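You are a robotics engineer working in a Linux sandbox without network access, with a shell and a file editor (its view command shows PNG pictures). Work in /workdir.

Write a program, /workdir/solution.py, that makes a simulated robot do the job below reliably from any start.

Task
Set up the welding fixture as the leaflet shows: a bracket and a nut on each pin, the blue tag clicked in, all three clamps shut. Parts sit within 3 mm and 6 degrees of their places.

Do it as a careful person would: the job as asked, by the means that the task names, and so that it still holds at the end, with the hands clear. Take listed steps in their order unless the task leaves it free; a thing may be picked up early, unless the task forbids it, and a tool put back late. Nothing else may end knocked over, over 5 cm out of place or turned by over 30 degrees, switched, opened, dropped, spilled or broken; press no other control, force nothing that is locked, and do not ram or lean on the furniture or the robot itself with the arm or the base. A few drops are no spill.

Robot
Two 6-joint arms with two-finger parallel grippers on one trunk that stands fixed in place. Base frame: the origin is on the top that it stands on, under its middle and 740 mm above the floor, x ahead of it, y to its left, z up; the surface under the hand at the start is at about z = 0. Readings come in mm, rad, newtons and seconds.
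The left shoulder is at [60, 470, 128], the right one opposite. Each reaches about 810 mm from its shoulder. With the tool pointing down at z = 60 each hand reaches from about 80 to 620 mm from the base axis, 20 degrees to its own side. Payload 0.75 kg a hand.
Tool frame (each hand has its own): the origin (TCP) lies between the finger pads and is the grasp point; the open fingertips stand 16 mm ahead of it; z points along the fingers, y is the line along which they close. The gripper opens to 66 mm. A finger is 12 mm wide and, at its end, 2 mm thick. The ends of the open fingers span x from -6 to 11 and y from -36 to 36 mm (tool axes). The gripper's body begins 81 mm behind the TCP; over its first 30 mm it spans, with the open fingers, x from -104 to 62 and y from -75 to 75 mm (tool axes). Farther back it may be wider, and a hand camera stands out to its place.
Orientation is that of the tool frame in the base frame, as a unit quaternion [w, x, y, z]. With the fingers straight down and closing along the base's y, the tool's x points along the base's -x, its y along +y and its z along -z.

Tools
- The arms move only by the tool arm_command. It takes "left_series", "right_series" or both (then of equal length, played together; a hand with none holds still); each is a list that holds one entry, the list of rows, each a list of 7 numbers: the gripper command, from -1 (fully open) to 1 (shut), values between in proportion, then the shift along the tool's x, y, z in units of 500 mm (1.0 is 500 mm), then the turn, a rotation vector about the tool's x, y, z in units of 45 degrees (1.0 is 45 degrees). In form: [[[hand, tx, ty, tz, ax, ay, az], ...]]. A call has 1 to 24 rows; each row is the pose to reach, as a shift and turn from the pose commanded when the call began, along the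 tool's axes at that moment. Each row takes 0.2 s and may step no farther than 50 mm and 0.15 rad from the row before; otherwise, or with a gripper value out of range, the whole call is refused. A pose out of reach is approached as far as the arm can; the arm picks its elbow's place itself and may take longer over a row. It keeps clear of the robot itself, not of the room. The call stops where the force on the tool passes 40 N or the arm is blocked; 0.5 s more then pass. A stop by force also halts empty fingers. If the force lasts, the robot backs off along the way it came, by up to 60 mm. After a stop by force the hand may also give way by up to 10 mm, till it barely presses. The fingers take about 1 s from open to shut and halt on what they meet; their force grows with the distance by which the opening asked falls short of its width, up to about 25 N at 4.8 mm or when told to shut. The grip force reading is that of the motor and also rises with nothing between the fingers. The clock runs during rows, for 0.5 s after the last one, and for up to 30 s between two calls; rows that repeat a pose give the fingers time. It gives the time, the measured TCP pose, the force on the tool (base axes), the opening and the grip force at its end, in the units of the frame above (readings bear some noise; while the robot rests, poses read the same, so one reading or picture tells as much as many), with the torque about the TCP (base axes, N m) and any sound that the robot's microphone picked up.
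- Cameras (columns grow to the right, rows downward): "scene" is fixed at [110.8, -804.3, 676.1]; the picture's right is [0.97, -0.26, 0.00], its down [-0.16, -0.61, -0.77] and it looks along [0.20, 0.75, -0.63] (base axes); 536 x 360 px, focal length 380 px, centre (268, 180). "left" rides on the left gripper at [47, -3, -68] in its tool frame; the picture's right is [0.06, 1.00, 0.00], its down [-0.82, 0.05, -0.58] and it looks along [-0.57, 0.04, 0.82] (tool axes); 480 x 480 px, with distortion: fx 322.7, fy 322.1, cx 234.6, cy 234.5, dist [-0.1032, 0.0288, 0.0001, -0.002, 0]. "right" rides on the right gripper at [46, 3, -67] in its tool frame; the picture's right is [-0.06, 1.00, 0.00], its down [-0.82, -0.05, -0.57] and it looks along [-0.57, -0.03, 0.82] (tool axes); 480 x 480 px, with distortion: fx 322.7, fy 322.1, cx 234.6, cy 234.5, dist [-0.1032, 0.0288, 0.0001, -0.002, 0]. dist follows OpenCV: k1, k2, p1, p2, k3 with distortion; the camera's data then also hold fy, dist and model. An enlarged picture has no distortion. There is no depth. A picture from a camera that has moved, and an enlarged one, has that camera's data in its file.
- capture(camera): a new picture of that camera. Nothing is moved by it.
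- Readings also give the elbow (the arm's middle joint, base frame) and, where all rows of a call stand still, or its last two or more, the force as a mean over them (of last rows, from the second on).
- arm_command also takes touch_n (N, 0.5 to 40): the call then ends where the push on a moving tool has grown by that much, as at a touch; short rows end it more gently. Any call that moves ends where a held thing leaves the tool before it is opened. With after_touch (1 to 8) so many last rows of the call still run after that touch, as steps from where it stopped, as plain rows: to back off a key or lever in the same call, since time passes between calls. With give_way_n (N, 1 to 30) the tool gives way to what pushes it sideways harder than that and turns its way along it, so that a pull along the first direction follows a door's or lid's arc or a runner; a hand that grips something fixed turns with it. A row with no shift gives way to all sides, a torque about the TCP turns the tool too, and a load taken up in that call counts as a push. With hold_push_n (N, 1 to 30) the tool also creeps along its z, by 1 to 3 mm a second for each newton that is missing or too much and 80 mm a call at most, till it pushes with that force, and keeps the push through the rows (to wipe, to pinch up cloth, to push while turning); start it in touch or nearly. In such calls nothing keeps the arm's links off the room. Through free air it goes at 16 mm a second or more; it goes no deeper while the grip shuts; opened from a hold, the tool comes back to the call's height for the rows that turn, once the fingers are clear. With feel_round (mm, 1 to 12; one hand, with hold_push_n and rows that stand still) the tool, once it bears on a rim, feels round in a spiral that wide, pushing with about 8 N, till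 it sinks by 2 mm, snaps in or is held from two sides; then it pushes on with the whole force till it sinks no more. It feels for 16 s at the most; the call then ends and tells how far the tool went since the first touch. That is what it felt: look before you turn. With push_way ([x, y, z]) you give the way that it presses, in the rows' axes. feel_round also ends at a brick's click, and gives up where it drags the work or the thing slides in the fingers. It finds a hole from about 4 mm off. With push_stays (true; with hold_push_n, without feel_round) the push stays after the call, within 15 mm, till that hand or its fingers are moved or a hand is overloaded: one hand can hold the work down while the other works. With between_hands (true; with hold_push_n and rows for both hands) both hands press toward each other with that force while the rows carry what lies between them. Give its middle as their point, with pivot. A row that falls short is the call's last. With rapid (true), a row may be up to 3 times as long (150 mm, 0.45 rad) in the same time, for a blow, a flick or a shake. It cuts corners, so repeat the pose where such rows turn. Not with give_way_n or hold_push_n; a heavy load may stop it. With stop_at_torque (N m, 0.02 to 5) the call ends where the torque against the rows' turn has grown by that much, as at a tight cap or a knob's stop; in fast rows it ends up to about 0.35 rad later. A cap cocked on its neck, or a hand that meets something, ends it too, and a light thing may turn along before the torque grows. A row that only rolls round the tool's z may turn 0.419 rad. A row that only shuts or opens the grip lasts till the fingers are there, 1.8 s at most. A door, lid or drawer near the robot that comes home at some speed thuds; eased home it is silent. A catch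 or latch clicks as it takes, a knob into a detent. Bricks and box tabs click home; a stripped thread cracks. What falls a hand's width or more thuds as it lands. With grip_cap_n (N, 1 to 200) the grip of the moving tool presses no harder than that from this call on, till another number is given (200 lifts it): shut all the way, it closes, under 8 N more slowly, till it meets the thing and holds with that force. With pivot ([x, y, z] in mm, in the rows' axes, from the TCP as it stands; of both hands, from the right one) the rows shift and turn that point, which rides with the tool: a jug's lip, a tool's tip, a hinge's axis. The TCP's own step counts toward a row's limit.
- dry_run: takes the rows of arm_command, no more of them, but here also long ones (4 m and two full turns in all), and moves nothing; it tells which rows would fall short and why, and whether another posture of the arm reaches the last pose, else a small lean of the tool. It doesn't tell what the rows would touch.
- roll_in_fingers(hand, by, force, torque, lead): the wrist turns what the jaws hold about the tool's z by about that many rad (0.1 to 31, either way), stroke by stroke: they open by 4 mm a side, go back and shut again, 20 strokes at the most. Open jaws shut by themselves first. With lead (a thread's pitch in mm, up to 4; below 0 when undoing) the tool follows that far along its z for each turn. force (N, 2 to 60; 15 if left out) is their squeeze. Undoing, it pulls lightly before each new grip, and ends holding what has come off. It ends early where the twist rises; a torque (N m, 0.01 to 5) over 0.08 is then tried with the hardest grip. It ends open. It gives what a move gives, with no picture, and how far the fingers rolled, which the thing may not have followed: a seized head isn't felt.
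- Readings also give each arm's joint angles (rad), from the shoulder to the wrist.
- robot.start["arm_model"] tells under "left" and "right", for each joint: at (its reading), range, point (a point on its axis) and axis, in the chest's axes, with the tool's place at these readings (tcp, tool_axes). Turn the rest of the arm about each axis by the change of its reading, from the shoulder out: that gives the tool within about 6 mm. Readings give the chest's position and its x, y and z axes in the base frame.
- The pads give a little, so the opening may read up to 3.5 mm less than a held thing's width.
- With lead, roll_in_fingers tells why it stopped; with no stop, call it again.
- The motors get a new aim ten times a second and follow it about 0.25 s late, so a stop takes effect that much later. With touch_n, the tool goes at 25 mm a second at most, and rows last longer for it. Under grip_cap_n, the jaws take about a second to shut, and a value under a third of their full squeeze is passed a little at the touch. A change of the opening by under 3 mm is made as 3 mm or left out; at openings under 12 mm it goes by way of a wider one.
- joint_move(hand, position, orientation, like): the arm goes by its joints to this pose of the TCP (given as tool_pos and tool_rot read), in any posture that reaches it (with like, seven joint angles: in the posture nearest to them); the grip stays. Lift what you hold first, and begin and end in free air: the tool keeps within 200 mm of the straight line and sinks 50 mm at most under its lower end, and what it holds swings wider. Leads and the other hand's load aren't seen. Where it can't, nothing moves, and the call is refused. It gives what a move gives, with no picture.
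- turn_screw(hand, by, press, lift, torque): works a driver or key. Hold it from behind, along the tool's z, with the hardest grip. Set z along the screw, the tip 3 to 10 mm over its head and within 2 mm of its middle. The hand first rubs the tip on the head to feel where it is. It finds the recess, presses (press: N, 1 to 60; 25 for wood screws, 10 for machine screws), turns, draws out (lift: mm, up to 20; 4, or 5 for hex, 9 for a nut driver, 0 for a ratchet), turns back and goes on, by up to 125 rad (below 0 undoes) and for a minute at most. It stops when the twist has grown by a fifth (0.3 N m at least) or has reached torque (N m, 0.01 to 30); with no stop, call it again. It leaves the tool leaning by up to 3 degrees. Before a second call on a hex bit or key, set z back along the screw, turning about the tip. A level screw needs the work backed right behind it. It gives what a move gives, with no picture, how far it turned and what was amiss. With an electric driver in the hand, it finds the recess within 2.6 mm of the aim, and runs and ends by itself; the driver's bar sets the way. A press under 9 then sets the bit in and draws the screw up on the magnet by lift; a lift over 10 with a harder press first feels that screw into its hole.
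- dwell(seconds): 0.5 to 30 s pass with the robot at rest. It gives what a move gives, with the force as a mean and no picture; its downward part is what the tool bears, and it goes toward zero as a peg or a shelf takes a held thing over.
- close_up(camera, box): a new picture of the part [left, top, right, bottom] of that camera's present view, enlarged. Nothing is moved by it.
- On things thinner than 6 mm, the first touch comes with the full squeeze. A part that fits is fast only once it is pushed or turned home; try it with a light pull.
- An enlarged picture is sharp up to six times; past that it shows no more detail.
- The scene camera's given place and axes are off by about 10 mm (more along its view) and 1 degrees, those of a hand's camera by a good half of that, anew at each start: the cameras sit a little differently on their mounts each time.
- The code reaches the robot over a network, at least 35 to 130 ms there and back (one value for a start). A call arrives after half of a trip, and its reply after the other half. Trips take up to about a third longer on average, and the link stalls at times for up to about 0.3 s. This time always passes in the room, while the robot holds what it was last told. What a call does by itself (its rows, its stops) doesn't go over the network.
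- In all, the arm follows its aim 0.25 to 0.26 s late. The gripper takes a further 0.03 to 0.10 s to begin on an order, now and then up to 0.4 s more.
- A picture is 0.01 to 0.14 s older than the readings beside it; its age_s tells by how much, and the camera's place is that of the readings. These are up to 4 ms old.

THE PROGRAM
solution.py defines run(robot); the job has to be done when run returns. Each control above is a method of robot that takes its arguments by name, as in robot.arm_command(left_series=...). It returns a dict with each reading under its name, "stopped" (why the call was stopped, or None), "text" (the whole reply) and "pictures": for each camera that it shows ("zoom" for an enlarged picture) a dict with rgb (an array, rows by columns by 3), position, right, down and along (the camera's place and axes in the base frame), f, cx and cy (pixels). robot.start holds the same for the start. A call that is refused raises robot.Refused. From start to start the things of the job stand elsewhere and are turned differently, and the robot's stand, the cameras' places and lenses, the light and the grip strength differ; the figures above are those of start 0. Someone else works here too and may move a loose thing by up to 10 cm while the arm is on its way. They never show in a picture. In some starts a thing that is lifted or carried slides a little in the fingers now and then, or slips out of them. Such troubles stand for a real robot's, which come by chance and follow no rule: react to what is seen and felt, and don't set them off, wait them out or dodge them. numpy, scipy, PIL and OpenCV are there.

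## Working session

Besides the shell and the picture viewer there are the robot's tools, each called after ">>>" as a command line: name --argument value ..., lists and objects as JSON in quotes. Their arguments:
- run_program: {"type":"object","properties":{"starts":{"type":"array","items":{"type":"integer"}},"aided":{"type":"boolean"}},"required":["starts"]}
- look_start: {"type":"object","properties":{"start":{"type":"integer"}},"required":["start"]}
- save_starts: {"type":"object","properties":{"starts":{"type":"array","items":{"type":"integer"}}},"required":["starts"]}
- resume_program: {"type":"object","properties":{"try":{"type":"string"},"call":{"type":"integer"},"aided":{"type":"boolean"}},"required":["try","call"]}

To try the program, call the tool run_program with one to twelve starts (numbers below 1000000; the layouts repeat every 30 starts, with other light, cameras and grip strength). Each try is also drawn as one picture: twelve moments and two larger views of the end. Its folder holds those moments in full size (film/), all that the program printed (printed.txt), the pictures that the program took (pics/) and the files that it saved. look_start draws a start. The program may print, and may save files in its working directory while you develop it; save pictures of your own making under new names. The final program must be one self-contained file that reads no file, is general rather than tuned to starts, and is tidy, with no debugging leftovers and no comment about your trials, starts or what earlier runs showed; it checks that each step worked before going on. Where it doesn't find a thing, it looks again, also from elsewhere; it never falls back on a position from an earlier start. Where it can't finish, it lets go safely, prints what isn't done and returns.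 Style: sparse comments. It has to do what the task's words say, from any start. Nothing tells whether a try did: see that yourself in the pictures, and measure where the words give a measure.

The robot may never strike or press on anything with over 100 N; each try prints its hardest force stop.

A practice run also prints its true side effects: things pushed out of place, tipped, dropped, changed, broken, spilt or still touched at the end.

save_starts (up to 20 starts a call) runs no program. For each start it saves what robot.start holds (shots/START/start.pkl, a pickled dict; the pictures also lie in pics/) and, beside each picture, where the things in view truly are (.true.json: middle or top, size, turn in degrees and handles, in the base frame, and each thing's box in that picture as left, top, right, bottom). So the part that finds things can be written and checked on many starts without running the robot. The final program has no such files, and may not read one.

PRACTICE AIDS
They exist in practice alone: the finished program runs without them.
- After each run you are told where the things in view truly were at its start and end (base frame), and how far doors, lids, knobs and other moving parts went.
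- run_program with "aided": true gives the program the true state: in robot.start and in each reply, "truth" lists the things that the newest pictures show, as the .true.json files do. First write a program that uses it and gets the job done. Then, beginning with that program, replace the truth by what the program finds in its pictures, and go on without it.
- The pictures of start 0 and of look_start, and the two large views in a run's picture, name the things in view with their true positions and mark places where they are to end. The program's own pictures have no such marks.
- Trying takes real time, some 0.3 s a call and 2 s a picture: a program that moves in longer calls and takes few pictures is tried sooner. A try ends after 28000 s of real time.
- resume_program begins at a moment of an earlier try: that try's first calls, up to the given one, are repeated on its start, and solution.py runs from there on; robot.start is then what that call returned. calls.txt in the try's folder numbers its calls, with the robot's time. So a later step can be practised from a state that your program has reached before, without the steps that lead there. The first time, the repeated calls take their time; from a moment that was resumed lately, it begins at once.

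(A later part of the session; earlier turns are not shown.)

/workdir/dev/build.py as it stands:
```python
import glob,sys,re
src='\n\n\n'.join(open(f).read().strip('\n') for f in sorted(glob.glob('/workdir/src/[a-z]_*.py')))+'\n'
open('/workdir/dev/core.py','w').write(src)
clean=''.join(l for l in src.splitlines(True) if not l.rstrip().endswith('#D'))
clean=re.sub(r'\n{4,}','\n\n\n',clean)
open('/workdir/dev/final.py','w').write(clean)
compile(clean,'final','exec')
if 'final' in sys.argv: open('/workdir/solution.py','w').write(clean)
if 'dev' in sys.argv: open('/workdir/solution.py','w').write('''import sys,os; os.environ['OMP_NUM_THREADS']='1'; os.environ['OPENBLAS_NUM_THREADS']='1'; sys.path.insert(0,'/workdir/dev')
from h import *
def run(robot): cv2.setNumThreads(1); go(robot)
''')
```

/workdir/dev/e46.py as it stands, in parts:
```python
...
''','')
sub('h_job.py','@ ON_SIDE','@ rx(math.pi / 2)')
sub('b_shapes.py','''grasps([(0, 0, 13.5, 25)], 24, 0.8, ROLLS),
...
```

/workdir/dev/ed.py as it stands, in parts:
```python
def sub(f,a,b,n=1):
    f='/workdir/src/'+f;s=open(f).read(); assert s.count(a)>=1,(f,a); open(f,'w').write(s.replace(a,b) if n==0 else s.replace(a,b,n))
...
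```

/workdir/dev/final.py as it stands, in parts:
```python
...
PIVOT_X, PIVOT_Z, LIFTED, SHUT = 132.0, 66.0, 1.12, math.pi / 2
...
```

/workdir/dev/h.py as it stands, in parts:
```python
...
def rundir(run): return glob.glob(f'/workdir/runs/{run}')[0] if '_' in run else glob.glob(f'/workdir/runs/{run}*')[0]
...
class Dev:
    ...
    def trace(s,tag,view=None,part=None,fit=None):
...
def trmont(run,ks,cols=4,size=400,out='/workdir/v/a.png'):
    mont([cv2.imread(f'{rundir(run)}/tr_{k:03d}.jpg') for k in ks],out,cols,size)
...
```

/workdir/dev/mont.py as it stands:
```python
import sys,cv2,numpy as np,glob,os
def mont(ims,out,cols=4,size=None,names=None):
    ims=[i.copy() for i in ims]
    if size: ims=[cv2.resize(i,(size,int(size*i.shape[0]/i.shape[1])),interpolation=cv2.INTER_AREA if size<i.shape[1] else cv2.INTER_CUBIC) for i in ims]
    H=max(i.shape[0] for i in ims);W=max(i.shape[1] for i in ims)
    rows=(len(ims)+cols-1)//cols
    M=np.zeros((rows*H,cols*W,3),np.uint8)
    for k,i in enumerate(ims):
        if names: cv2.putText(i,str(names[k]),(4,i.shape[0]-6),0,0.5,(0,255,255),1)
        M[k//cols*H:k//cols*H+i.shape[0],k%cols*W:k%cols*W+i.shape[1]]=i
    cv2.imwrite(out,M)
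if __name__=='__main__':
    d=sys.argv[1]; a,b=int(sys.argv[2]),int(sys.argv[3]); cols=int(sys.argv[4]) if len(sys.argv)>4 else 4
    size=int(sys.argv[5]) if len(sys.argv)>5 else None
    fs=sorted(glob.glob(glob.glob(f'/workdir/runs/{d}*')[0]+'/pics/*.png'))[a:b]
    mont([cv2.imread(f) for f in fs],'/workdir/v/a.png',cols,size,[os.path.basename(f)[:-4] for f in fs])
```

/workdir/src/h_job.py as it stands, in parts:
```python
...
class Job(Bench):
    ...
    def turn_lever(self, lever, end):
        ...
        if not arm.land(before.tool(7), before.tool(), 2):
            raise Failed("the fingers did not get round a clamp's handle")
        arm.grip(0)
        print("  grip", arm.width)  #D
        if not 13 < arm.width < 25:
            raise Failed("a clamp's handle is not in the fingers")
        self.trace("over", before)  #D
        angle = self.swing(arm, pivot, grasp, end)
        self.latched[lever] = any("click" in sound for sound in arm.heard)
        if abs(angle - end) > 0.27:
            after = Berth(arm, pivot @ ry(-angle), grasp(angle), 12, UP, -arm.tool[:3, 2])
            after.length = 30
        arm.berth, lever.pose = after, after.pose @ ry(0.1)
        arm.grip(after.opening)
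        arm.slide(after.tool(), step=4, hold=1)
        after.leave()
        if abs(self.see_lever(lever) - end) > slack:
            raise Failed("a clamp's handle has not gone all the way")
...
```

```bash
cd /workdir/runs/068_start1005; head -75 trace.txt | cut -c1-150; grep -n "trouble" trace.txt; grep -A6 "move bracket" trace.txt | head -24 | cut -c1-140; cd ../../dev; python3 - <<'E'
from h import *
import re
ks=[int(m) for m in re.findall(r'#(\d+) ',open(rundir('068_start1005')+'/trace.txt').read())][:8]
trmont('068_start1005',ks)
E
```

```text
138 ckpt step
141 #1 search r []
141 ckpt step
144   lever -1.0000000000000002 0.7777777777777778
144 #2 lever  r [0.0 0.0 0.0 0.0 1.0 0.0] 0 0.00 None x1.0
144 shut right [0.2 0.3 -0.9] 0.3549505419100369 0.30703692509696123
147   land [1.0 0.5 -2.1] [-8.7 -10.6 -0.5]
148   land [-0.2 0.9 0.9] [1.7 1.8 3.6]
149   grip 20.0
149 ckpt over
150   swing 9 1.4 [6.6 7.2 -8.1] 20.0 [] None
151   swing 19 9.4 [8.6 9.2 -10.1] 20.0 [] None
152   swing 29 22.3 [10.3 11.8 -5.6] 19.8 [] None
153   swing 39 33.5 [4.7 5.2 -7.0] 19.8 [] None
154   swing 48 44.3 [12.4 14.8 -3.8] 20.0 [] None
155   swing 58 54.1 [7.9 9.4 -5.5] 20.0 [] None
156   swing 67 62.4 [13.7 16.4 -2.5] 20.0 [] None
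164   lever 65.0 0.8124406457739791
164 #3 lever  r [0.0 0.0 0.0 0.0 -6.6 0.0] 0 0.00 None x1.0
164 ckpt step
164 move tag right True 1.25 24
168 #4 take tag r [0.7 0.5 0.2 -0.0 -0.0 -0.0] 104 0.98 1.00 x4.4
171 #5 take tag r [-0.1 0.5 -0.1 0.0 -0.0 -0.0] 50 1.00 1.00 x3.3
172   land [1.1 -0.6 1.7] [-7.3 -7.2 1.7]
173   land [0.8 -0.6 -0.4] [-10.0 -9.3 1.3]
174   grip tag [0.7 -0.8 -0.1 -0.0 -0.0 0.2] 22.8
179 #6 load tag r [0.8 0.4 -1.1 -0.0 0.1 0.0] 50 0.94 1.00 x3.0
179 #7 under  r [0.0 0.0 0.0 0.0 0.0 0.0] 0 0.00 None x3.0
180   land [-0.2 0.8 1.1] [-0.8 -0.6 2.5]
182 #8 load tag r [-0.0 -0.1 -0.3 -0.1 -0.0 0.0] 50 0.98 1.00 x3.1
182 #9 under  r [0.0 0.0 0.0 0.0 0.0 0.0] 0 0.00 None x3.1
182   over [-0.1 0.8 16.7]
182 ckpt over
183   press 5 [0.0 0.0] [-0.0 0.8 -3.8] [0.6 2.0 3.2]
184   down [-0.3 0.3 0.3] [1.5 3.7 9.9]
189 #10 take tag r [0.0 0.4 0.9 -0.0 -0.0 -0.0] 50 0.96 1.00 x4.6
189   proud 1.5022915090876479
189 ckpt step
189 shut right [-0.7 0.2 -0.7] 0.3828037016048271 0.3549505419100369
193   land [0.1 -0.2 1.3] [0.4 2.0 4.0]
194   grip 20.9
194 ckpt over
195   swing 55 55.2 [-12.9 -16.2 0.0] 20.7 [] None
196   swing 45 46.5 [-12.3 -13.9 -0.0] 20.7 [] None
197   swing 36 37.3 [-13.7 -15.5 -0.1] 20.5 [] None
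198   swing 26 25.9 [-16.7 -19.3 0.3] 20.5 [] None
199   swing 16 16.2 [-13.5 -15.5 1.4] 20.5 [] None
200   swing 6 5.6 [-11.0 -12.9 0.1] 20.0 [] None
201   swing -3 0.3 [-4.8 -6.1 9.9] 20.0 ['heard: click'] None
209   lever -1.0000000000000002 0.7734643734643735
209 #11 lever  r [0.0 0.0 0.0 0.0 -4.7 0.0] 0 0.00 None x1.0
209 ckpt step
214   press 4 [-0.2 0.2 -1.3] [1.0 -4.4 13.2] []
215   press 7 [-0.1 0.2 -1.3] [1.2 -3.0 16.6] []
216   press 10 [-0.0 0.5 -2.1] [0.5 -3.0 18.6] ['heard: snap']
217 ckpt step
217 move electrode right True 0.45 17
221 #12 take electrode r [0.7 0.7 1.4 0.0 0.0 0.0] 222 0.90 0.72 x2.4
224 #13 take electrode r [-0.0 0.1 0.0 -0.0 0.0 -0.0] 221 0.94 0.81 x2.3
225   land [-0.3 0.3 1.4] [0.1 0.8 4.9]
226   land [-0.4 0.1 0.1] [0.2 0.6 4.6]
227   grip electrode [0.3 -0.3 0.0 0.0 0.2 0.3] 29.4
231 #14 load electrode r [0.3 0.5 -0.0 -0.1 -0.1 -0.0] 229 0.90 1.00 x1.7
231 #15 under  r [-0.5 -0.4 -0.0 -0.0 -0.0 -0.0] 69 0.94 None x1.7
232   land [-1.1 -1.8 -2.6] [1.6 2.1 1.9]
233   land [-1.7 -1.0 -4.1] [0.5 1.3 0.8]
234   land [-1.0 0.4 -2.3] [1.6 3.8 1.4]
236 #16 load electrode r [-0.1 -0.1 -0.3 -0.1 -0.1 -0.0] 229 0.88 1.00 x2.0
236 #17 under  r [-0.1 0.1 0.0 -0.0 -0.0 -0.0] 45 1.00 None x2.0
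236   over [-0.9 0.2 14.4]
236 ckpt over
238   press 5 [0.0 0.0] [-0.2 0.7 -4.6] [0.7 2.5 2.3]
239   down [0.2 0.8 2.0] [0.0 1.5 2.5]
240   down [0.4 0.9 -0.1] [1.8 5.1 11.2]
246 #18 take electrode r [0.7 0.2 -0.1 -0.0 0.0 -0.0] 179 0.86 1.00 x3.2
676 move bracket left False 0.4 9
680 #79 take bracket l [1.6 -0.5 -0.0 0.0 -0.0 -0.7] 229 0.86 0.99 x1.3
683 #80 take bracket l [-0.1 0.2 0.2 0.0 -0.0 0.2] 227 0.83 0.98 x1.2
684   land [-0.3 0.8 0.4] [-1.1 -0.4 5.4]
685   grip bracket [-0.4 0.8 0.3 0.0 0.3 0.1] 56.4
689 #81 load bracket l [0.4 0.2 -1.7 0.0 1.4 0.1] 226 0.81 0.97 x1.0
690   land [-0.7 0.9 -0.5] [-0.3 -0.6 1.4]
--
696 move bracket right True 0.03 0
701 #83 take bracket r [-1.4 -0.2 -0.3 -0.0 -0.0 0.1] 169 0.85 1.00 x1.0
704 #84 take bracket r [-0.0 0.2 0.1 0.0 -0.0 -0.1] 179 0.91 1.00 x1.0
705   land [-0.2 0.6 0.4] [0.5 2.4 3.4]
706   grip bracket [0.6 -0.2 0.4 -0.2 -0.0 0.2] 56.1
710 #85 load bracket r [0.1 0.0 0.8 0.1 0.2 0.8] 158 0.83 0.99 x1.0
710 #86 under pin r [0.0 0.0 0.0 0.0 0.0 0.0] 0 0.00 1.00 x1.0
--
722 move bracket left True 0.02 0
726 #90 take bracket l [0.6 -0.1 -0.4 0.0 -0.0 -0.1] 198 0.81 0.98 x1.5
729 #91 take bracket l [-0.2 0.2 -0.2 0.0 0.0 0.1] 198 0.87 0.98 x1.4
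730   land [0.7 -1.3 0.2] [1.3 -0.2 3.6]
731   grip bracket [0.5 1.4 0.2 -0.0 -0.3 -0.0] 55.9
735 #92 load bracket l [0.4 -0.2 1.5 -0.1 -0.2 -0.9] 192 0.79 0.99 x1.0
735 #93 under pin l [0.0 0.0 0.0 0.0 0.0 0.0] 0 0.00 1.00 x1.0
--
```

View /workdir/v/a.png

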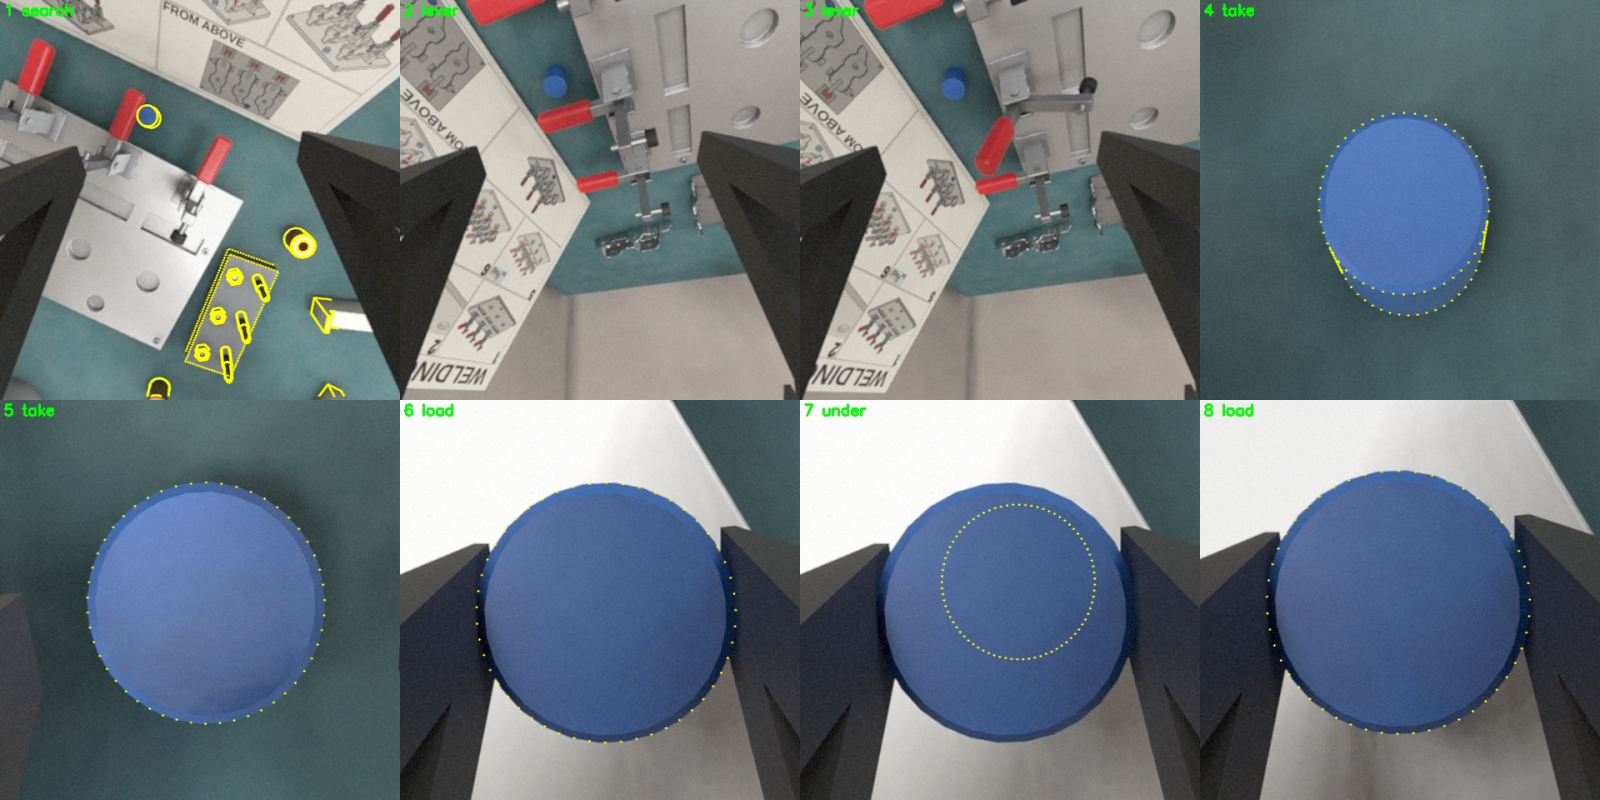

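```bash
cd /workdir/dev; python3 - <<'E'
from ed import *
sub('h_job.py','''        self.latched[lever] = any("click" in sound for sound in arm.heard)
''','''        self.latched[lever] = end == SHUT and any("click" in sound for sound in arm.heard)
''')
E
python3 build.py final; python3 names.py final.py; cmp final.py ../solution.py && echo built; grep -n "open(\|pickle\|#D\|truth\|trace" ../solution.py; grep -n "print(" ../solution.py; grep -n "^\s*#" ../solution.py | cut -c1-150
```

```text
unused globals ['__doc__', 'run']
attrs never read []
attrs never set []
long lines [] lines 2088
built
2059:                print("trouble:", error)
2071:                print("trouble:", error)
2080:        print("Giving up:", error)
2086:        print("Not done: " + ", ".join(f"{count} x {what}" for what, count in left.items()))
2088:        print("The fixture is set up.")
24:# ---------------------------------------------------------------- poses
87:# ---------------------------------------------------------------- arm kinematics, from the shoulder
133:# ---------------------------------------------------------------- shapes
286:    # Along each wall: x, y of its outer face and its height; the hole is the origin.
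329:# About the pivot, as it stands when open: arm, pad, bolt and stem, and the handle.
438:# ---------------------------------------------------------------- seeing
787:# ---------------------------------------------------------------- one arm
790:# The soft joints trail their command: by sag and friction per N m of load, and by friction without load.
794:# Calibration: joint offsets, the camera's seat on its mount, the shoulder's place and tilt.
996:# ---------------------------------------------------------------- the work cell
1198:# ---------------------------------------------------------------- finding the parts
1214:        # What the holder should have, as long as that has not been seen.
1371:# ---------------------------------------------------------------- choosing arm and grasp
1500:# ---------------------------------------------------------------- the job
1719:                # A part that hung on the rim has tipped toward the side where there is room.
1867:                # A nearly straight elbow that has to bend reads its own friction as a great force.
```

>>> run_program --starts '[1023,1024,1025,1026,1027,1028,1029,1030,1031,1032,1033,1034]'

```text
start 1023: the program ran to its end; ended at 1256 s after 716 calls; force stops 0; side effects: none; picture: runs/069_start1023/film.png
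truly, at the start (base frame, mm): copper electrode middle [293.0, -446.0, 15.0], turned -43.0 degrees; black locating pin middle [236.0, -150.0, 31.0], turned -95.0 degrees; white rest block middle [255.0, -299.0, 21.0], turned -41.0 degrees; bracket blank middle [131.0, 185.0, 17.0], turned -86.0 degrees; weld nut middle [239.0, -115.0, 24.0], turned -95.0 degrees; copper electrode middle [77.0, -199.0, 15.0], turned -126.0 degrees; black locating pin middle [296.0, -156.0, 31.0], turned -95.0 degrees; white rest block middle [512.0, -191.0, 21.0], turned 151.0 degrees; bracket blank middle [280.0, 382.0, 17.0], turned -78.0 degrees; weld nut middle [299.0, -120.0, 24.0], turned -95.0 degrees; copper electrode middle [146.0, -167.0, 15.0], turned -171.0 degrees; black locating pin middle [356.0, -161.0, 31.0], turned -95.0 degrees; white rest block middle [190.0, -289.0, 21.0], turned 89.0 degrees; bracket blank middle [410.0, 427.0, 17.0], turned 69.0 degrees; weld nut middle [359.0, -125.0, 24.0], turned -95.0 degrees; blue data tag middle [169.0, 17.0, 13.0], turned 168.0 degrees
truly, at the end (base frame, mm): black locating pin middle [295.0, 199.0, 35.0], turned -92.0 degrees; white rest block middle [370.0, 0.0, 29.0], turned -90.0 degrees; bracket blank middle [309.0, 0.0, 55.0], turned 180.0 degrees; weld nut middle [295.0, 198.0, 45.0], turned -150.0 degrees; black locating pin middle [295.0, 100.0, 35.0], turned -90.0 degrees; white rest block middle [370.0, 200.0, 29.0], turned -90.0 degrees; bracket blank middle [310.0, 100.0, 55.0], turned 179.0 degrees; weld nut middle [294.0, 100.0, 45.0], turned 149.0 degrees; black locating pin middle [295.0, 0.0, 35.0], turned -75.0 degrees; white rest block middle [370.0, 100.0, 29.0], turned -90.0 degrees; bracket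 blank middle [310.0, 199.0, 55.0], turned 179.0 degrees; weld nut middle [296.0, 0.0, 45.0], turned -90.0 degrees; blue data tag middle [233.0, 50.0, 21.0], turned -180.0 degrees; middle red clamp middle [414.0, 100.0, 93.0], turned to -0.0 degrees (shut 0.0, open 90.0); left red clamp middle [414.0, 200.0, 93.0], turned to 0.0 degrees (shut 0.0, open 90.0); right red clamp middle [414.0, 0.0, 93.0], turned to -0.0 degrees (shut 0.0, open 90.0)
truly, parts that move: left red clamp turns from 0 (shut) to 90 (open) degrees: 90 at the start, 0 to 90 on the way, 0 at the end; middle red clamp turns from 0 (shut) to 90 (open) degrees: 90 at the start, -0 to 90 on the way, -0 at the end; right red clamp turns from 0 (shut) to 90 (open) degrees: 90 at the start, -0 to 90 on the way, -0 at the end
The fixture is set up.

start 1024: the program ran to its end; ended at 1156 s after 732 calls; force stops 0; side effects: none; picture: runs/069_start1024/film.png
truly, at the start (base frame, mm): copper electrode middle [426.0, -249.0, 15.0], turned 136.0 degrees; white rest block middle [118.0, -176.0, 21.0], turned -34.0 degrees; bracket blank middle [205.0, 322.0, 17.0], turned 107.0 degrees; copper electrode middle [440.0, -383.0, 15.0], turned -118.0 degrees; black locating pin middle [302.0, -272.0, 31.0], turned -79.0 degrees; white rest block middle [495.0, -267.0, 21.0], turned 81.0 degrees; bracket blank middle [362.0, 307.0, 17.0], turned -80.0 degrees; weld nut middle [295.0, -237.0, 24.0], turned -79.0 degrees; copper electrode middle [297.0, -387.0, 15.0], turned -120.0 degrees; black locating pin middle [361.0, -261.0, 31.0], turned -79.0 degrees; white rest block middle [183.0, -361.0, 21.0], turned -155.0 degrees; bracket blank middle [506.0, 347.0, 17.0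], turned -136.0 degrees; weld nut middle [354.0, -225.0, 24.0], turned -79.0 degrees; blue data tag middle [315.0, -494.0, 13.0], turned -30.0 degrees; pin and nut holder middle [298.0, -255.0, 13.0], turned -79.0 degrees; right red clamp middle [454.0, -100.0, 79.0], turned to 90.0 degrees (shut 0.0, open 90.0)
truly, at the end (base frame, mm): black locating pin middle [294.0, -100.0, 35.0], turned -58.0 degrees; white rest block middle [370.0, 100.0, 29.0], turned 90.0 degrees; bracket blank middle [310.0, 1.0, 55.0], turned 179.0 degrees; weld nut middle [294.0, -99.0, 45.0], turned -90.0 degrees; black locating pin middle [295.0, 1.0, 35.0], turned -59.0 degrees; white rest block middle [370.0, 0.0, 29.0], turned -90.0 degrees; bracket blank middle [308.0, -100.0, 55.0], turned 180.0 degrees; weld nut middle [296.0, 2.0, 45.0], turned -90.0 degrees; black locating pin middle [295.0, 99.0, 35.0], turned -48.0 degrees; white rest block middle [370.0, -100.0, 29.0], turned 89.0 degrees; bracket blank middle [309.0, 99.0, 55.0], turned -178.0 degrees; weld nut middle [295.0, 100.0, 45.0], turned -150.0 degrees; blue data tag middle [233.0, -50.0, 21.0], turned 46.0 degrees; middle red clamp middle [414.0, 0.0, 93.0], turned to 0.0 degrees (shut 0.0, open 90.0); left red clamp middle [414.0, 100.0, 93.0], turned to -0.0 degrees (shut 0.0, open 90.0); right red clamp middle [414.0, -100.0, 93.0], turned to -0.0 degrees (shut 0.0, open 90.0)
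truly, parts that move: right red clamp turns from 0 (shut) to 90 (open) degrees: 90 at the start, -0 to 90 on the way, -0 at the end; left red clamp turns from 0 (shut) to 90 (open) degrees: 90 at the start, -0 to 90 on the way, -0 at the end; middle red clamp turns from 0 (shut) to 90 (open) degrees: 90 at the start, 0 to 90 on the way, 0 at the end
trouble: the electrode is not where it was
The fixture is set up.

start 1025: the program ran to its end; ended at 1187 s after 744 calls; force stops 2, the hardest at 40 N; side effects: none; picture: runs/069_start1025/film.png
truly, at the start (base frame, mm): copper electrode middle [386.0, -501.0, 15.0], turned 102.0 degrees; black locating pin middle [288.0, -268.0, 31.0], turned -102.0 degrees; white rest block middle [271.0, -512.0, 21.0], turned 20.0 degrees; bracket blank middle [102.0, 247.0, 17.0], turned -72.0 degrees; weld nut middle [295.0, -232.0, 24.0], turned -102.0 degrees; copper electrode middle [144.0, -44.0, 15.0], turned -9.0 degrees; black locating pin middle [346.0, -280.0, 31.0], turned -102.0 degrees; white rest block middle [105.0, -332.0, 21.0], turned 81.0 degrees; bracket blank middle [273.0, 303.0, 17.0], turned 64.0 degrees; copper electrode middle [196.0, -200.0, 15.0], turned 66.0 degrees; black locating pin middle [405.0, -292.0, 31.0], turned -102.0 degrees; white rest block middle [173.0, -283.0, 21.0], turned -111.0 degrees; bracket blank middle [525.0, 294.0, 17.0], turned -3.0 degrees; weld nut middle [413.0, -257.0, 24.0], turned -102.0 degrees; blue data tag middle [250.0, -356.0, 13.0], turned 110.0 degrees; pin and nut holder middle [350.0, -262.0, 13.0], turned -102.0 degrees
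truly, at the end (base frame, mm): black locating pin middle [295.0, 101.0, 35.0], turned -74.0 degrees; white rest block middle [370.0, -100.0, 29.0], turned -90.0 degrees; bracket blank middle [311.0, -99.0, 55.0], turned 179.0 degrees; weld nut middle [295.0, 101.0, 45.0], turned -90.0 degrees; black locating pin middle [295.0, 0.0, 35.0], turned -75.0 degrees; white rest block middle [370.0, 0.0, 29.0], turned -89.0 degrees; bracket blank middle [309.0, 100.0, 55.0], turned 180.0 degrees; weld nut middle [296.0, 0.0, 45.0], turned -90.0 degrees; black locating pin middle [296.0, -99.0, 35.0], turned -74.0 degrees; white rest block middle [370.0, 101.0, 29.0], turned 90.0 degrees; bracket blank middle [310.0, 0.0, 55.0], turned 179.0 degrees; weld nut middle [296.0, -98.0, 45.0], turned -90.0 degrees; blue data tag middle [233.0, -50.0, 21.0], turned 155.0 degrees; middle red clamp middle [414.0, 0.0, 93.0], turned to -0.0 degrees (shut 0.0, open 90.0); left red clamp middle [414.0, 100.0, 93.0], turned to 0.0 degrees (shut 0.0, open 90.0); right red clamp middle [414.0, -100.0, 93.0], turned to -0.0 degrees (shut 0.0, open 90.0)
truly, parts that move: right red clamp turns from 0 (shut) to 90 (open) degrees: 90 at the start, -0 to 90 on the way, -0 at the end; left red clamp turns from 0 (shut) to 90 (open) degrees: 90 at the start, 0 to 90 on the way, 0 at the end; middle red clamp turns from 0 (shut) to 90 (open) degrees: 90 at the start, -0 to 90 on the way, -0 at the end
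The fixture is set up.

start 1026: the program ran to its end; ended at 1199 s after 763 calls; force stops 0; side effects: none; picture: runs/069_start1026/film.png
truly, at the start (base frame, mm): copper electrode middle [417.0, -314.0, 15.0], turned -112.0 degrees; black locating pin middle [188.0, -201.0, 31.0], turned -98.0 degrees; white rest block middle [517.0, -199.0, 21.0], turned -20.0 degrees; bracket blank middle [185.0, 345.0, 17.0], turned 12.0 degrees; weld nut middle [193.0, -165.0, 24.0], turned -98.0 degrees; copper electrode middle [277.0, -473.0, 15.0], turned -159.0 degrees; black locating pin middle [248.0, -209.0, 31.0], turned -98.0 degrees; white rest block middle [47.0, -173.0, 21.0], turned -82.0 degrees; bracket blank middle [388.0, 481.0, 17.0], turned -135.0 degrees; weld nut middle [253.0, -173.0, 24.0], turned -98.0 degrees; copper electrode middle [325.0, -351.0, 15.0], turned 28.0 degrees; black locating pin middle [307.0, -217.0, 31.0], turned -98.0 degrees; white rest block middle [405.0, -220.0, 21.0], turned 117.0 degrees; bracket blank middle [444.0, 205.0, 17.0], turned 84.0 degrees; weld nut middle [312.0, -181.0, 24.0], turned -98.0 degrees; blue data tag middle [407.0, -150.0, 13.0], turned 83.0 degrees
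truly, at the end (base frame, mm): black locating pin middle [246.0, 150.0, 35.0], turned -119.0 degrees; white rest block middle [320.0, 50.0, 29.0], turned 90.0 degrees; bracket blank middle [259.0, 50.0, 55.0], turned 179.0 degrees; weld nut middle [246.0, 149.0, 45.0], turned -29.0 degrees; black locating pin middle [245.0, 51.0, 35.0], turned 46.0 degrees; white rest block middle [320.0, 150.0, 29.0], turned -90.0 degrees; bracket blank middle [259.0, 150.0, 55.0], turned 180.0 degrees; weld nut middle [245.0, 52.0, 45.0], turned -150.0 degrees; black locating pin middle [245.0, -50.0, 35.0], turned -76.0 degrees; white rest block middle [320.0, -50.0, 29.0], turned 90.0 degrees; bracket blank middle [260.0, -50.0, 55.0], turned 180.0 degrees; weld nut middle [245.0, -49.0, 45.0], turned -90.0 degrees; blue data tag middle [183.0, 0.0, 21.0], turned 112.0 degrees; middle red clamp middle [364.0, 50.0, 93.0], turned to -0.0 degrees (shut 0.0, open 90.0); left red clamp middle [364.0, 150.0, 93.0], turned to -0.0 degrees (shut 0.0, open 90.0); right red clamp middle [364.0, -50.0, 93.0], turned to 0.0 degrees (shut 0.0, open 90.0)
truly, parts that move: right red clamp turns from 0 (shut) to 90 (open) degrees: 90 at the start, 0 to 90 on the way, 0 at the end; left red clamp turns from 0 (shut) to 90 (open) degrees: 90 at the start, -0 to 90 on the way, -0 at the end; middle red clamp turns from 0 (shut) to 90 (open) degrees: 90 at the start, -0 to 90 on the way, -0 at the end
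The fixture is set up.

start 1027: the program ran to its end; ended at 1197 s after 1047 calls; force stops 0; side effects: none; picture: runs/069_start1027/film.png
truly, at the start (base frame, mm): copper electrode middle [401.0, -255.0, 15.0], turned -88.0 degrees; black locating pin middle [245.0, -148.0, 31.0], turned -90.0 degrees; white rest block middle [171.0, -195.0, 21.0], turned -62.0 degrees; bracket blank middle [325.0, 385.0, 17.0], turned -117.0 degrees; weld nut middle [245.0, -112.0, 24.0], turned -90.0 degrees; copper electrode middle [168.0, -32.0, 15.0], turned -150.0 degrees; black locating pin middle [305.0, -148.0, 31.0], turned -90.0 degrees; white rest block middle [207.0, -321.0, 21.0], turned -71.0 degrees; bracket blank middle [136.0, 214.0, 17.0], turned -83.0 degrees; weld nut middle [305.0, -112.0, 24.0], turned -90.0 degrees; copper electrode middle [556.0, -162.0, 15.0], turned 3.0 degrees; black locating pin middle [365.0, -148.0, 31.0], turned -90.0 degrees; white rest block middle [452.0, -174.0, 21.0], turned -81.0 degrees; bracket blank middle [475.0, 419.0, 17.0], turned -84.0 degrees; weld nut middle [365.0, -112.0, 24.0], turned -90.0 degrees; blue data tag middle [401.0, -362.0, 13.0], turned 37.0 degrees
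truly, at the end (base frame, mm): black locating pin middle [295.0, 1.0, 35.0], turned -74.0 degrees; white rest block middle [370.0, 100.0, 29.0], turned 90.0 degrees; bracket blank middle [309.0, 101.0, 55.0], turned 180.0 degrees; weld nut middle [296.0, 2.0, 45.0], turned -90.0 degrees; black locating pin middle [295.0, 101.0, 35.0], turned -75.0 degrees; white rest block middle [370.0, 1.0, 29.0], turned 90.0 degrees; bracket blank middle [311.0, 1.0, 55.0], turned 179.0 degrees; weld nut middle [294.0, 101.0, 45.0], turned -150.0 degrees; black locating pin middle [296.0, 199.0, 35.0], turned 165.0 degrees; white rest block middle [370.0, 200.0, 29.0], turned -90.0 degrees; bracket blank middle [310.0, 199.0, 55.0], turned 180.0 degrees; weld nut middle [297.0, 199.0, 45.0], turned -30.0 degrees; blue data tag middle [233.0, 50.0, 21.0], turned 83.0 degrees; middle red clamp middle [414.0, 100.0, 93.0], turned to -0.0 degrees (shut 0.0, open 90.0); left red clamp middle [414.0, 200.0, 93.0], turned to 0.0 degrees (shut 0.0, open 90.0); right red clamp middle [414.0, 0.0, 93.0], turned to -0.0 degrees (shut 0.0, open 90.0)
truly, parts that move: left red clamp turns from 0 (shut) to 90 (open) degrees: 90 at the start, 0 to 90 on the way, 0 at the end; middle red clamp turns from 0 (shut) to 90 (open) degrees: 90 at the start, -0 to 90 on the way, -0 at the end; right red clamp turns from 0 (shut) to 90 (open) degrees: 90 at the start, 0 to 90 on the way, -0 at the end
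trouble: the block is not where it was
The fixture is set up.

start 1028: the program ran to its end; ended at 1104 s after 915 calls; force stops 0; side effects: none; picture: runs/069_start1028/film.png
truly, at the start (base frame, mm): copper electrode middle [395.0, -497.0, 15.0], turned 94.0 degrees; black locating pin middle [209.0, -343.0, 31.0], turned -98.0 degrees; white rest block middle [269.0, -447.0, 21.0], turned -147.0 degrees; bracket blank middle [225.0, 308.0, 17.0], turned -176.0 degrees; weld nut middle [214.0, -307.0, 24.0], turned -98.0 degrees; copper electrode middle [104.0, -222.0, 15.0], turned -36.0 degrees; black locating pin middle [269.0, -351.0, 31.0], turned -98.0 degrees; white rest block middle [566.0, -338.0, 21.0], turned 15.0 degrees; bracket blank middle [390.0, 141.0, 17.0], turned 21.0 degrees; weld nut middle [274.0, -316.0, 24.0], turned -98.0 degrees; copper electrode middle [128.0, -150.0, 15.0], turned 177.0 degrees; black locating pin middle [328.0, -360.0, 31.0], turned -98.0 degrees; white rest block middle [434.0, -348.0, 21.0], turned 36.0 degrees; bracket blank middle [107.0, 1.0, 17.0], turned 101.0 degrees; weld nut middle [333.0, -324.0, 24.0], turned -98.0 degrees; blue data tag middle [122.0, -312.0, 13.0], turned 32.0 degrees
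truly, at the end (base frame, mm): black locating pin middle [296.0, 0.0, 35.0], turned -45.0 degrees; white rest block middle [370.0, -200.0, 29.0], turned -90.0 degrees; bracket blank middle [310.0, -1.0, 55.0], turned 180.0 degrees; weld nut middle [296.0, 0.0, 45.0], turned -90.0 degrees; copper electrode middle [296.0, -100.0, 23.0], turned -51.0 degrees; black locating pin middle [295.0, -100.0, 35.0], turned -75.0 degrees; white rest block middle [370.0, 0.0, 29.0], turned 90.0 degrees; bracket blank middle [309.0, -100.0, 55.0], turned 179.0 degrees; weld nut middle [295.0, -100.0, 45.0], turned -90.0 degrees; copper electrode middle [296.0, 0.0, 23.0], turned 163.0 degrees; black locating pin middle [295.0, -199.0, 35.0], turned -75.0 degrees; white rest block middle [371.0, -101.0, 29.0], turned 90.0 degrees; bracket blank middle [310.0, -199.0, 55.0], turned 179.0 degrees; weld nut middle [295.0, -199.0, 45.0], turned -90.0 degrees; blue data tag middle [233.0, -150.0, 21.0], turned 68.0 degrees; middle red clamp middle [414.0, -100.0, 93.0], turned to 0.0 degrees (shut 0.0, open 90.0)
truly, parts that move: middle red clamp turns from 0 (shut) to 90 (open) degrees: 90 at the start, 0 to 90 on the way, 0 at the end; right red clamp turns from 0 (shut) to 90 (open) degrees: 90 at the start, 90 to 90 on the way, 90 at the end; left red clamp turns from 0 (shut) to 90 (open) degrees: 90 at the start, 90 to 90 on the way, 90 at the end
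trouble: stopped in row 7 (left hand): the held thing left the tool; the commanded pose is now the measured one
The fixture is set up.

start 1029: the program ran to its end; ended at 1178 s after 677 calls; force stops 0; side effects: none; picture: runs/069_start1029/film.png
truly, at the start (base frame, mm): copper electrode middle [126.0, 28.0, 15.0], turned 87.0 degrees; black locating pin middle [287.0, -145.0, 31.0], turned -91.0 degrees; white rest block middle [71.0, -122.0, 21.0], turned 52.0 degrees; bracket blank middle [57.0, 264.0, 17.0], turned -111.0 degrees; weld nut middle [287.0, -109.0, 24.0], turned -91.0 degrees; copper electrode middle [403.0, -214.0, 15.0], turned -153.0 degrees; black locating pin middle [347.0, -146.0, 31.0], turned -91.0 degrees; white rest block middle [490.0, -264.0, 21.0], turned -16.0 degrees; bracket blank middle [316.0, 402.0, 17.0], turned -73.0 degrees; weld nut middle [347.0, -110.0, 24.0], turned -91.0 degrees; copper electrode middle [237.0, -352.0, 15.0], turned -84.0 degrees; black locating pin middle [407.0, -147.0, 31.0], turned -91.0 degrees; white rest block middle [313.0, -279.0, 21.0], turned 76.0 degrees; bracket blank middle [554.0, 337.0, 17.0], turned -15.0 degrees; weld nut middle [407.0, -111.0, 24.0], turned -91.0 degrees; blue data tag middle [415.0, -336.0, 13.0], turned -21.0 degrees
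truly, at the end (base frame, mm): black locating pin middle [294.0, 200.0, 35.0], turned -30.0 degrees; white rest block middle [371.0, 200.0, 29.0], turned -90.0 degrees; bracket blank middle [309.0, 0.0, 55.0], turned 179.0 degrees; weld nut middle [294.0, 199.0, 45.0], turned -151.0 degrees; black locating pin middle [295.0, 101.0, 35.0], turned -59.0 degrees; white rest block middle [370.0, 101.0, 29.0], turned -90.0 degrees; bracket blank middle [308.0, 200.0, 55.0], turned 179.0 degrees; weld nut middle [296.0, 100.0, 45.0], turned -31.0 degrees; black locating pin middle [295.0, 0.0, 35.0], turned -76.0 degrees; white rest block middle [370.0, 0.0, 29.0], turned -90.0 degrees; bracket blank middle [310.0, 101.0, 55.0], turned 179.0 degrees; weld nut middle [295.0, 1.0, 45.0], turned -90.0 degrees; blue data tag middle [233.0, 50.0, 21.0], turned 39.0 degrees; middle red clamp middle [414.0, 100.0, 93.0], turned to 0.0 degrees (shut 0.0, open 90.0); left red clamp middle [414.0, 200.0, 93.0], turned to 0.0 degrees (shut 0.0, open 90.0); right red clamp middle [414.0, 0.0, 93.0], turned to -0.0 degrees (shut 0.0, open 90.0)
truly, parts that move: left red clamp turns from 0 (shut) to 90 (open) degrees: 90 at the start, 0 to 90 on the way, 0 at the end; middle red clamp turns from 0 (shut) to 90 (open) degrees: 90 at the start, 0 to 90 on the way, 0 at the end; right red clamp turns from 0 (shut) to 90 (open) degrees: 90 at the start, -0 to 90 on the way, -0 at the end
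The fixture is set up.

start 1030: the program ran to its end; ended at 1220 s after 719 calls; force stops 0; side effects: none; picture: runs/069_start1030/film.png
truly, at the start (base frame, mm): copper electrode middle [87.0, -75.0, 15.0], turned -171.0 degrees; black locating pin middle [248.0, -243.0, 31.0], turned -103.0 degrees; white rest block middle [95.0, -250.0, 21.0], turned 11.0 degrees; bracket blank middle [167.0, 311.0, 17.0], turned -107.0 degrees; weld nut middle [256.0, -208.0, 24.0], turned -103.0 degrees; copper electrode middle [524.0, -201.0, 15.0], turned 155.0 degrees; black locating pin middle [307.0, -256.0, 31.0], turned -103.0 degrees; white rest block middle [359.0, -511.0, 21.0], turned 49.0 degrees; bracket blank middle [289.0, 296.0, 17.0], turned -98.0 degrees; weld nut middle [315.0, -221.0, 24.0], turned -103.0 degrees; copper electrode middle [372.0, -377.0, 15.0], turned -92.0 degrees; black locating pin middle [366.0, -269.0, 31.0], turned -103.0 degrees; white rest block middle [555.0, -304.0, 21.0], turned 108.0 degrees; bracket blank middle [491.0, 348.0, 17.0], turned 135.0 degrees; weld nut middle [373.0, -234.0, 24.0], turned -103.0 degrees; blue data tag middle [497.0, 45.0, 13.0], turned 21.0 degrees
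truly, at the end (base frame, mm): black locating pin middle [295.0, 99.0, 35.0], turned -95.0 degrees; white rest block middle [370.0, 100.0, 29.0], turned 90.0 degrees; bracket blank middle [309.0, 1.0, 55.0], turned 180.0 degrees; weld nut middle [295.0, 100.0, 45.0], turned 151.0 degrees; black locating pin middle [295.0, 1.0, 35.0], turned -91.0 degrees; white rest block middle [370.0, -100.0, 29.0], turned -90.0 degrees; bracket blank middle [309.0, -100.0, 55.0], turned 179.0 degrees; weld nut middle [295.0, 1.0, 45.0], turned -90.0 degrees; black locating pin middle [295.0, -99.0, 35.0], turned -75.0 degrees; white rest block middle [370.0, 1.0, 29.0], turned -90.0 degrees; bracket blank middle [309.0, 99.0, 55.0], turned -179.0 degrees; weld nut middle [295.0, -99.0, 45.0], turned -90.0 degrees; blue data tag middle [233.0, -50.0, 21.0], turned 127.0 degrees; middle red clamp middle [414.0, 0.0, 93.0], turned to -0.0 degrees (shut 0.0, open 90.0); left red clamp middle [414.0, 100.0, 93.0], turned to 0.0 degrees (shut 0.0, open 90.0); right red clamp middle [414.0, -100.0, 93.0], turned to -0.0 degrees (shut 0.0, open 90.0)
truly, parts that move: right red clamp turns from 0 (shut) to 90 (open) degrees: 90 at the start, 0 to 90 on the way, -0 at the end; left red clamp turns from 0 (shut) to 90 (open) degrees: 90 at the start, 0 to 90 on the way, 0 at the end; middle red clamp turns from 0 (shut) to 90 (open) degrees: 90 at the start, -0 to 90 on the way, -0 at the end
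trouble: the block has slid too far in the fingers
The fixture is set up.

start 1031: the program ran to its end; ended at 1223 s after 689 calls; force stops 0; side effects: none; picture: runs/069_start1031/film.png
truly, at the start (base frame, mm): copper electrode middle [425.0, -364.0, 15.0], turned -54.0 degrees; black locating pin middle [245.0, -148.0, 31.0], turned -90.0 degrees; white rest block middle [353.0, -353.0, 21.0], turned -50.0 degrees; bracket blank middle [62.0, 256.0, 17.0], turned -152.0 degrees; weld nut middle [245.0, -112.0, 24.0], turned -90.0 degrees; copper electrode middle [243.0, -303.0, 15.0], turned 108.0 degrees; black locating pin middle [305.0, -148.0, 31.0], turned -90.0 degrees; white rest block middle [288.0, -221.0, 21.0], turned 102.0 degrees; bracket blank middle [319.0, 371.0, 17.0], turned -84.0 degrees; weld nut middle [305.0, -112.0, 24.0], turned -90.0 degrees; copper electrode middle [496.0, -124.0, 15.0], turned 17.0 degrees; black locating pin middle [365.0, -148.0, 31.0], turned -90.0 degrees; white rest block middle [469.0, -268.0, 21.0], turned -8.0 degrees; bracket blank middle [483.0, 513.0, 17.0], turned -90.0 degrees; weld nut middle [365.0, -112.0, 24.0], turned -90.0 degrees; blue data tag middle [186.0, -173.0, 13.0], turned 109.0 degrees
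truly, at the end (base frame, mm): black locating pin middle [295.0, 1.0, 35.0], turned -75.0 degrees; white rest block middle [370.0, 1.0, 29.0], turned -90.0 degrees; bracket blank middle [309.0, 0.0, 55.0], turned 179.0 degrees; weld nut middle [295.0, 2.0, 45.0], turned -90.0 degrees; black locating pin middle [294.0, 101.0, 35.0], turned -77.0 degrees; white rest block middle [370.0, 200.0, 29.0], turned 89.0 degrees; bracket blank middle [308.0, 101.0, 55.0], turned 179.0 degrees; weld nut middle [294.0, 100.0, 45.0], turned -150.0 degrees; black locating pin middle [296.0, 200.0, 35.0], turned 60.0 degrees; white rest block middle [370.0, 101.0, 29.0], turned -90.0 degrees; bracket blank middle [311.0, 200.0, 55.0], turned 179.0 degrees; weld nut middle [296.0, 199.0, 45.0], turned -31.0 degrees; blue data tag middle [233.0, 50.0, 21.0], turned 109.0 degrees; middle red clamp middle [414.0, 100.0, 93.0], turned to -0.0 degrees (shut 0.0, open 90.0); left red clamp middle [414.0, 200.0, 93.0], turned to -0.0 degrees (shut 0.0, open 90.0); right red clamp middle [414.0, 0.0, 93.0], turned to 0.1 degrees (shut 0.0, open 90.0)
truly, parts that move: right red clamp turns from 0 (shut) to 90 (open) degrees: 90 at the start, 0.1 to 90 on the way, 0.1 at the end; middle red clamp turns from 0 (shut) to 90 (open) degrees: 90 at the start, -0 to 90 on the way, -0 at the end; left red clamp turns from 0 (shut) to 90 (open) degrees: 90 at the start, -0 to 90 on the way, -0 at the end
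trouble: stopped in row 6 (left hand): the held thing left the tool; the commanded pose is now the measured one
trouble: the block is not where it was
The fixture is set up.

start 1032: the program ran to its end; ended at 1290 s after 883 calls; force stops 0; side effects: none; picture: runs/069_start1032/film.png
truly, at the start (base frame, mm): copper electrode middle [93.0, -170.0, 15.0], turned -56.0 degrees; black locating pin middle [283.0, -245.0, 31.0], turned -88.0 degrees; white rest block middle [461.0, -148.0, 21.0], turned -17.0 degrees; bracket blank middle [60.0, 276.0, 17.0], turned 157.0 degrees; weld nut middle [282.0, -209.0, 24.0], turned -88.0 degrees; copper electrode middle [133.0, -69.0, 15.0], turned -134.0 degrees; black locating pin middle [343.0, -243.0, 31.0], turned -88.0 degrees; white rest block middle [141.0, -294.0, 21.0], turned 23.0 degrees; bracket blank middle [208.0, 363.0, 17.0], turned -94.0 degrees; weld nut middle [342.0, -207.0, 24.0], turned -88.0 degrees; copper electrode middle [257.0, -308.0, 15.0], turned 33.0 degrees; black locating pin middle [403.0, -242.0, 31.0], turned -88.0 degrees; white rest block middle [613.0, -322.0, 21.0], turned 11.0 degrees; bracket blank middle [360.0, 406.0, 17.0], turned 71.0 degrees; weld nut middle [402.0, -206.0, 24.0], turned -88.0 degrees; blue data tag middle [157.0, 16.0, 13.0], turned -68.0 degrees
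truly, at the end (base frame, mm): black locating pin middle [295.0, -49.0, 35.0], turned -75.0 degrees; white rest block middle [370.0, 150.0, 29.0], turned 90.0 degrees; bracket blank middle [310.0, -50.0, 55.0], turned 179.0 degrees; weld nut middle [295.0, -49.0, 45.0], turned -90.0 degrees; black locating pin middle [296.0, 51.0, 35.0], turned -59.0 degrees; white rest block middle [370.0, 51.0, 29.0], turned -90.0 degrees; bracket blank middle [311.0, 50.0, 55.0], turned 180.0 degrees; weld nut middle [295.0, 50.0, 45.0], turned 151.0 degrees; black locating pin middle [295.0, 150.0, 35.0], turned -75.0 degrees; white rest block middle [370.0, -50.0, 29.0], turned 90.0 degrees; bracket blank middle [310.0, 150.0, 55.0], turned 180.0 degrees; weld nut middle [296.0, 149.0, 45.0], turned -90.0 degrees; blue data tag middle [233.0, 0.0, 21.0], turned -67.0 degrees; middle red clamp middle [414.0, 50.0, 93.0], turned to 0.0 degrees (shut 0.0, open 90.0); left red clamp middle [414.0, 150.0, 93.0], turned to 0.0 degrees (shut 0.0, open 90.0); right red clamp middle [414.0, -50.0, 93.0], turned to 0.0 degrees (shut 0.0, open 90.0)
truly, parts that move: left red clamp turns from 0 (shut) to 90 (open) degrees: 90 at the start, -0 to 90 on the way, 0 at the end; middle red clamp turns from 0 (shut) to 90 (open) degrees: 90 at the start, 0 to 90 on the way, 0 at the end; right red clamp turns from 0 (shut) to 90 (open) degrees: 90 at the start, 0 to 90 on the way, 0 at the end
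The fixture is set up.

start 1033: the program ran to its end; ended at 1181 s after 690 calls; force stops 0; side effects: none; picture: runs/069_start1033/film.png
truly, at the start (base frame, mm): copper electrode middle [190.0, -55.0, 15.0], turned -102.0 degrees; black locating pin middle [251.0, -143.0, 31.0], turned -88.0 degrees; white rest block middle [458.0, -180.0, 21.0], turned -9.0 degrees; bracket blank middle [90.0, 230.0, 17.0], turned 41.0 degrees; weld nut middle [250.0, -107.0, 24.0], turned -88.0 degrees; copper electrode middle [345.0, -297.0, 15.0], turned -41.0 degrees; black locating pin middle [311.0, -140.0, 31.0], turned -88.0 degrees; white rest block middle [432.0, -300.0, 21.0], turned 12.0 degrees; bracket blank middle [265.0, 405.0, 17.0], turned -66.0 degrees; weld nut middle [310.0, -104.0, 24.0], turned -88.0 degrees; copper electrode middle [253.0, -350.0, 15.0], turned 173.0 degrees; black locating pin middle [371.0, -138.0, 31.0], turned -88.0 degrees; white rest block middle [147.0, -173.0, 21.0], turned 137.0 degrees; bracket blank middle [474.0, 423.0, 17.0], turned 111.0 degrees; weld nut middle [370.0, -102.0, 24.0], turned -88.0 degrees; blue data tag middle [292.0, -216.0, 13.0], turned -38.0 degrees
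truly, at the end (base frame, mm): black locating pin middle [294.0, 0.0, 35.0], turned -90.0 degrees; white rest block middle [369.0, 100.0, 29.0], turned -90.0 degrees; bracket blank middle [308.0, -1.0, 55.0], turned 179.0 degrees; weld nut middle [294.0, 1.0, 45.0], turned -90.0 degrees; black locating pin middle [295.0, 101.0, 35.0], turned -75.0 degrees; white rest block middle [370.0, 0.0, 29.0], turned -90.0 degrees; bracket blank middle [309.0, 100.0, 55.0], turned 179.0 degrees; weld nut middle [296.0, 100.0, 45.0], turned -150.0 degrees; black locating pin middle [296.0, 199.0, 35.0], turned 151.0 degrees; white rest block middle [370.0, 200.0, 29.0], turned 90.0 degrees; bracket blank middle [310.0, 199.0, 55.0], turned 179.0 degrees; weld nut middle [297.0, 199.0, 45.0], turned -30.0 degrees; blue data tag middle [233.0, 50.0, 21.0], turned -8.0 degrees; middle red clamp middle [414.0, 100.0, 93.0], turned to -0.0 degrees (shut 0.0, open 90.0); left red clamp middle [414.0, 200.0, 93.0], turned to 0.0 degrees (shut 0.0, open 90.0); right red clamp middle [414.0, 0.0, 93.0], turned to 0.0 degrees (shut 0.0, open 90.0)
truly, parts that move: left red clamp turns from 0 (shut) to 90 (open) degrees: 90 at the start, 0 to 90 on the way, 0 at the end; middle red clamp turns from 0 (shut) to 90 (open) degrees: 90 at the start, -0 to 90 on the way, -0 at the end; right red clamp turns from 0 (shut) to 90 (open) degrees: 90 at the start, 0 to 90 on the way, 0 at the end
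The fixture is set up.

start 1034: the program ran to its end; ended at 1097 s after 688 calls; force stops 0; side effects: none; picture: runs/069_start1034/film.png
truly, at the start (base frame, mm): copper electrode middle [206.0, -283.0, 15.0], turned 72.0 degrees; black locating pin middle [307.0, -245.0, 31.0], turned -105.0 degrees; white rest block middle [507.0, -359.0, 21.0], turned 91.0 degrees; bracket blank middle [181.0, 266.0, 17.0], turned -48.0 degrees; weld nut middle [316.0, -210.0, 24.0], turned -105.0 degrees; copper electrode middle [505.0, -188.0, 15.0], turned -15.0 degrees; black locating pin middle [365.0, -261.0, 31.0], turned -105.0 degrees; white rest block middle [381.0, -360.0, 21.0], turned -61.0 degrees; bracket blank middle [360.0, 301.0, 17.0], turned -77.0 degrees; weld nut middle [374.0, -226.0, 24.0], turned -105.0 degrees; copper electrode middle [207.0, -473.0, 15.0], turned -1.0 degrees; black locating pin middle [423.0, -276.0, 31.0], turned -105.0 degrees; white rest block middle [108.0, -98.0, 21.0], turned 76.0 degrees; bracket blank middle [486.0, 200.0, 17.0], turned 88.0 degrees; weld nut middle [432.0, -242.0, 24.0], turned -105.0 degrees; blue data tag middle [624.0, -211.0, 13.0], turned -51.0 degrees
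truly, at the end (base frame, mm): black locating pin middle [295.0, 100.0, 35.0], turned -71.0 degrees; white rest block middle [371.0, 1.0, 29.0], turned -90.0 degrees; bracket blank middle [308.0, 0.0, 55.0], turned 179.0 degrees; weld nut middle [294.0, 101.0, 45.0], turned 91.0 degrees; black locating pin middle [294.0, 1.0, 35.0], turned -75.0 degrees; white rest block middle [370.0, -100.0, 29.0], turned -90.0 degrees; bracket blank middle [308.0, 100.0, 55.0], turned -179.0 degrees; weld nut middle [294.0, 1.0, 45.0], turned -89.0 degrees; black locating pin middle [296.0, -99.0, 35.0], turned -74.0 degrees; white rest block middle [370.0, 101.0, 29.0], turned 90.0 degrees; bracket blank middle [311.0, -99.0, 55.0], turned 179.0 degrees; weld nut middle [297.0, -99.0, 45.0], turned -90.0 degrees; blue data tag middle [233.0, -50.0, 21.0], turned -5.0 degrees; middle red clamp middle [414.0, 0.0, 93.0], turned to -0.0 degrees (shut 0.0, open 90.0); left red clamp middle [414.0, 100.0, 93.0], turned to 0.0 degrees (shut 0.0, open 90.0); right red clamp middle [414.0, -100.0, 93.0], turned to 0.0 degrees (shut 0.0, open 90.0)
truly, parts that move: left red clamp turns from 0 (shut) to 90 (open) degrees: 90 at the start, 0 to 90 on the way, 0 at the end; right red clamp turns from 0 (shut) to 90 (open) degrees: 90 at the start, 0 to 90 on the way, 0 at the end; middle red clamp turns from 0 (shut) to 90 (open) degrees: 90 at the start, -0 to 90 on the way, -0 at the end
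The fixture is set up.
```

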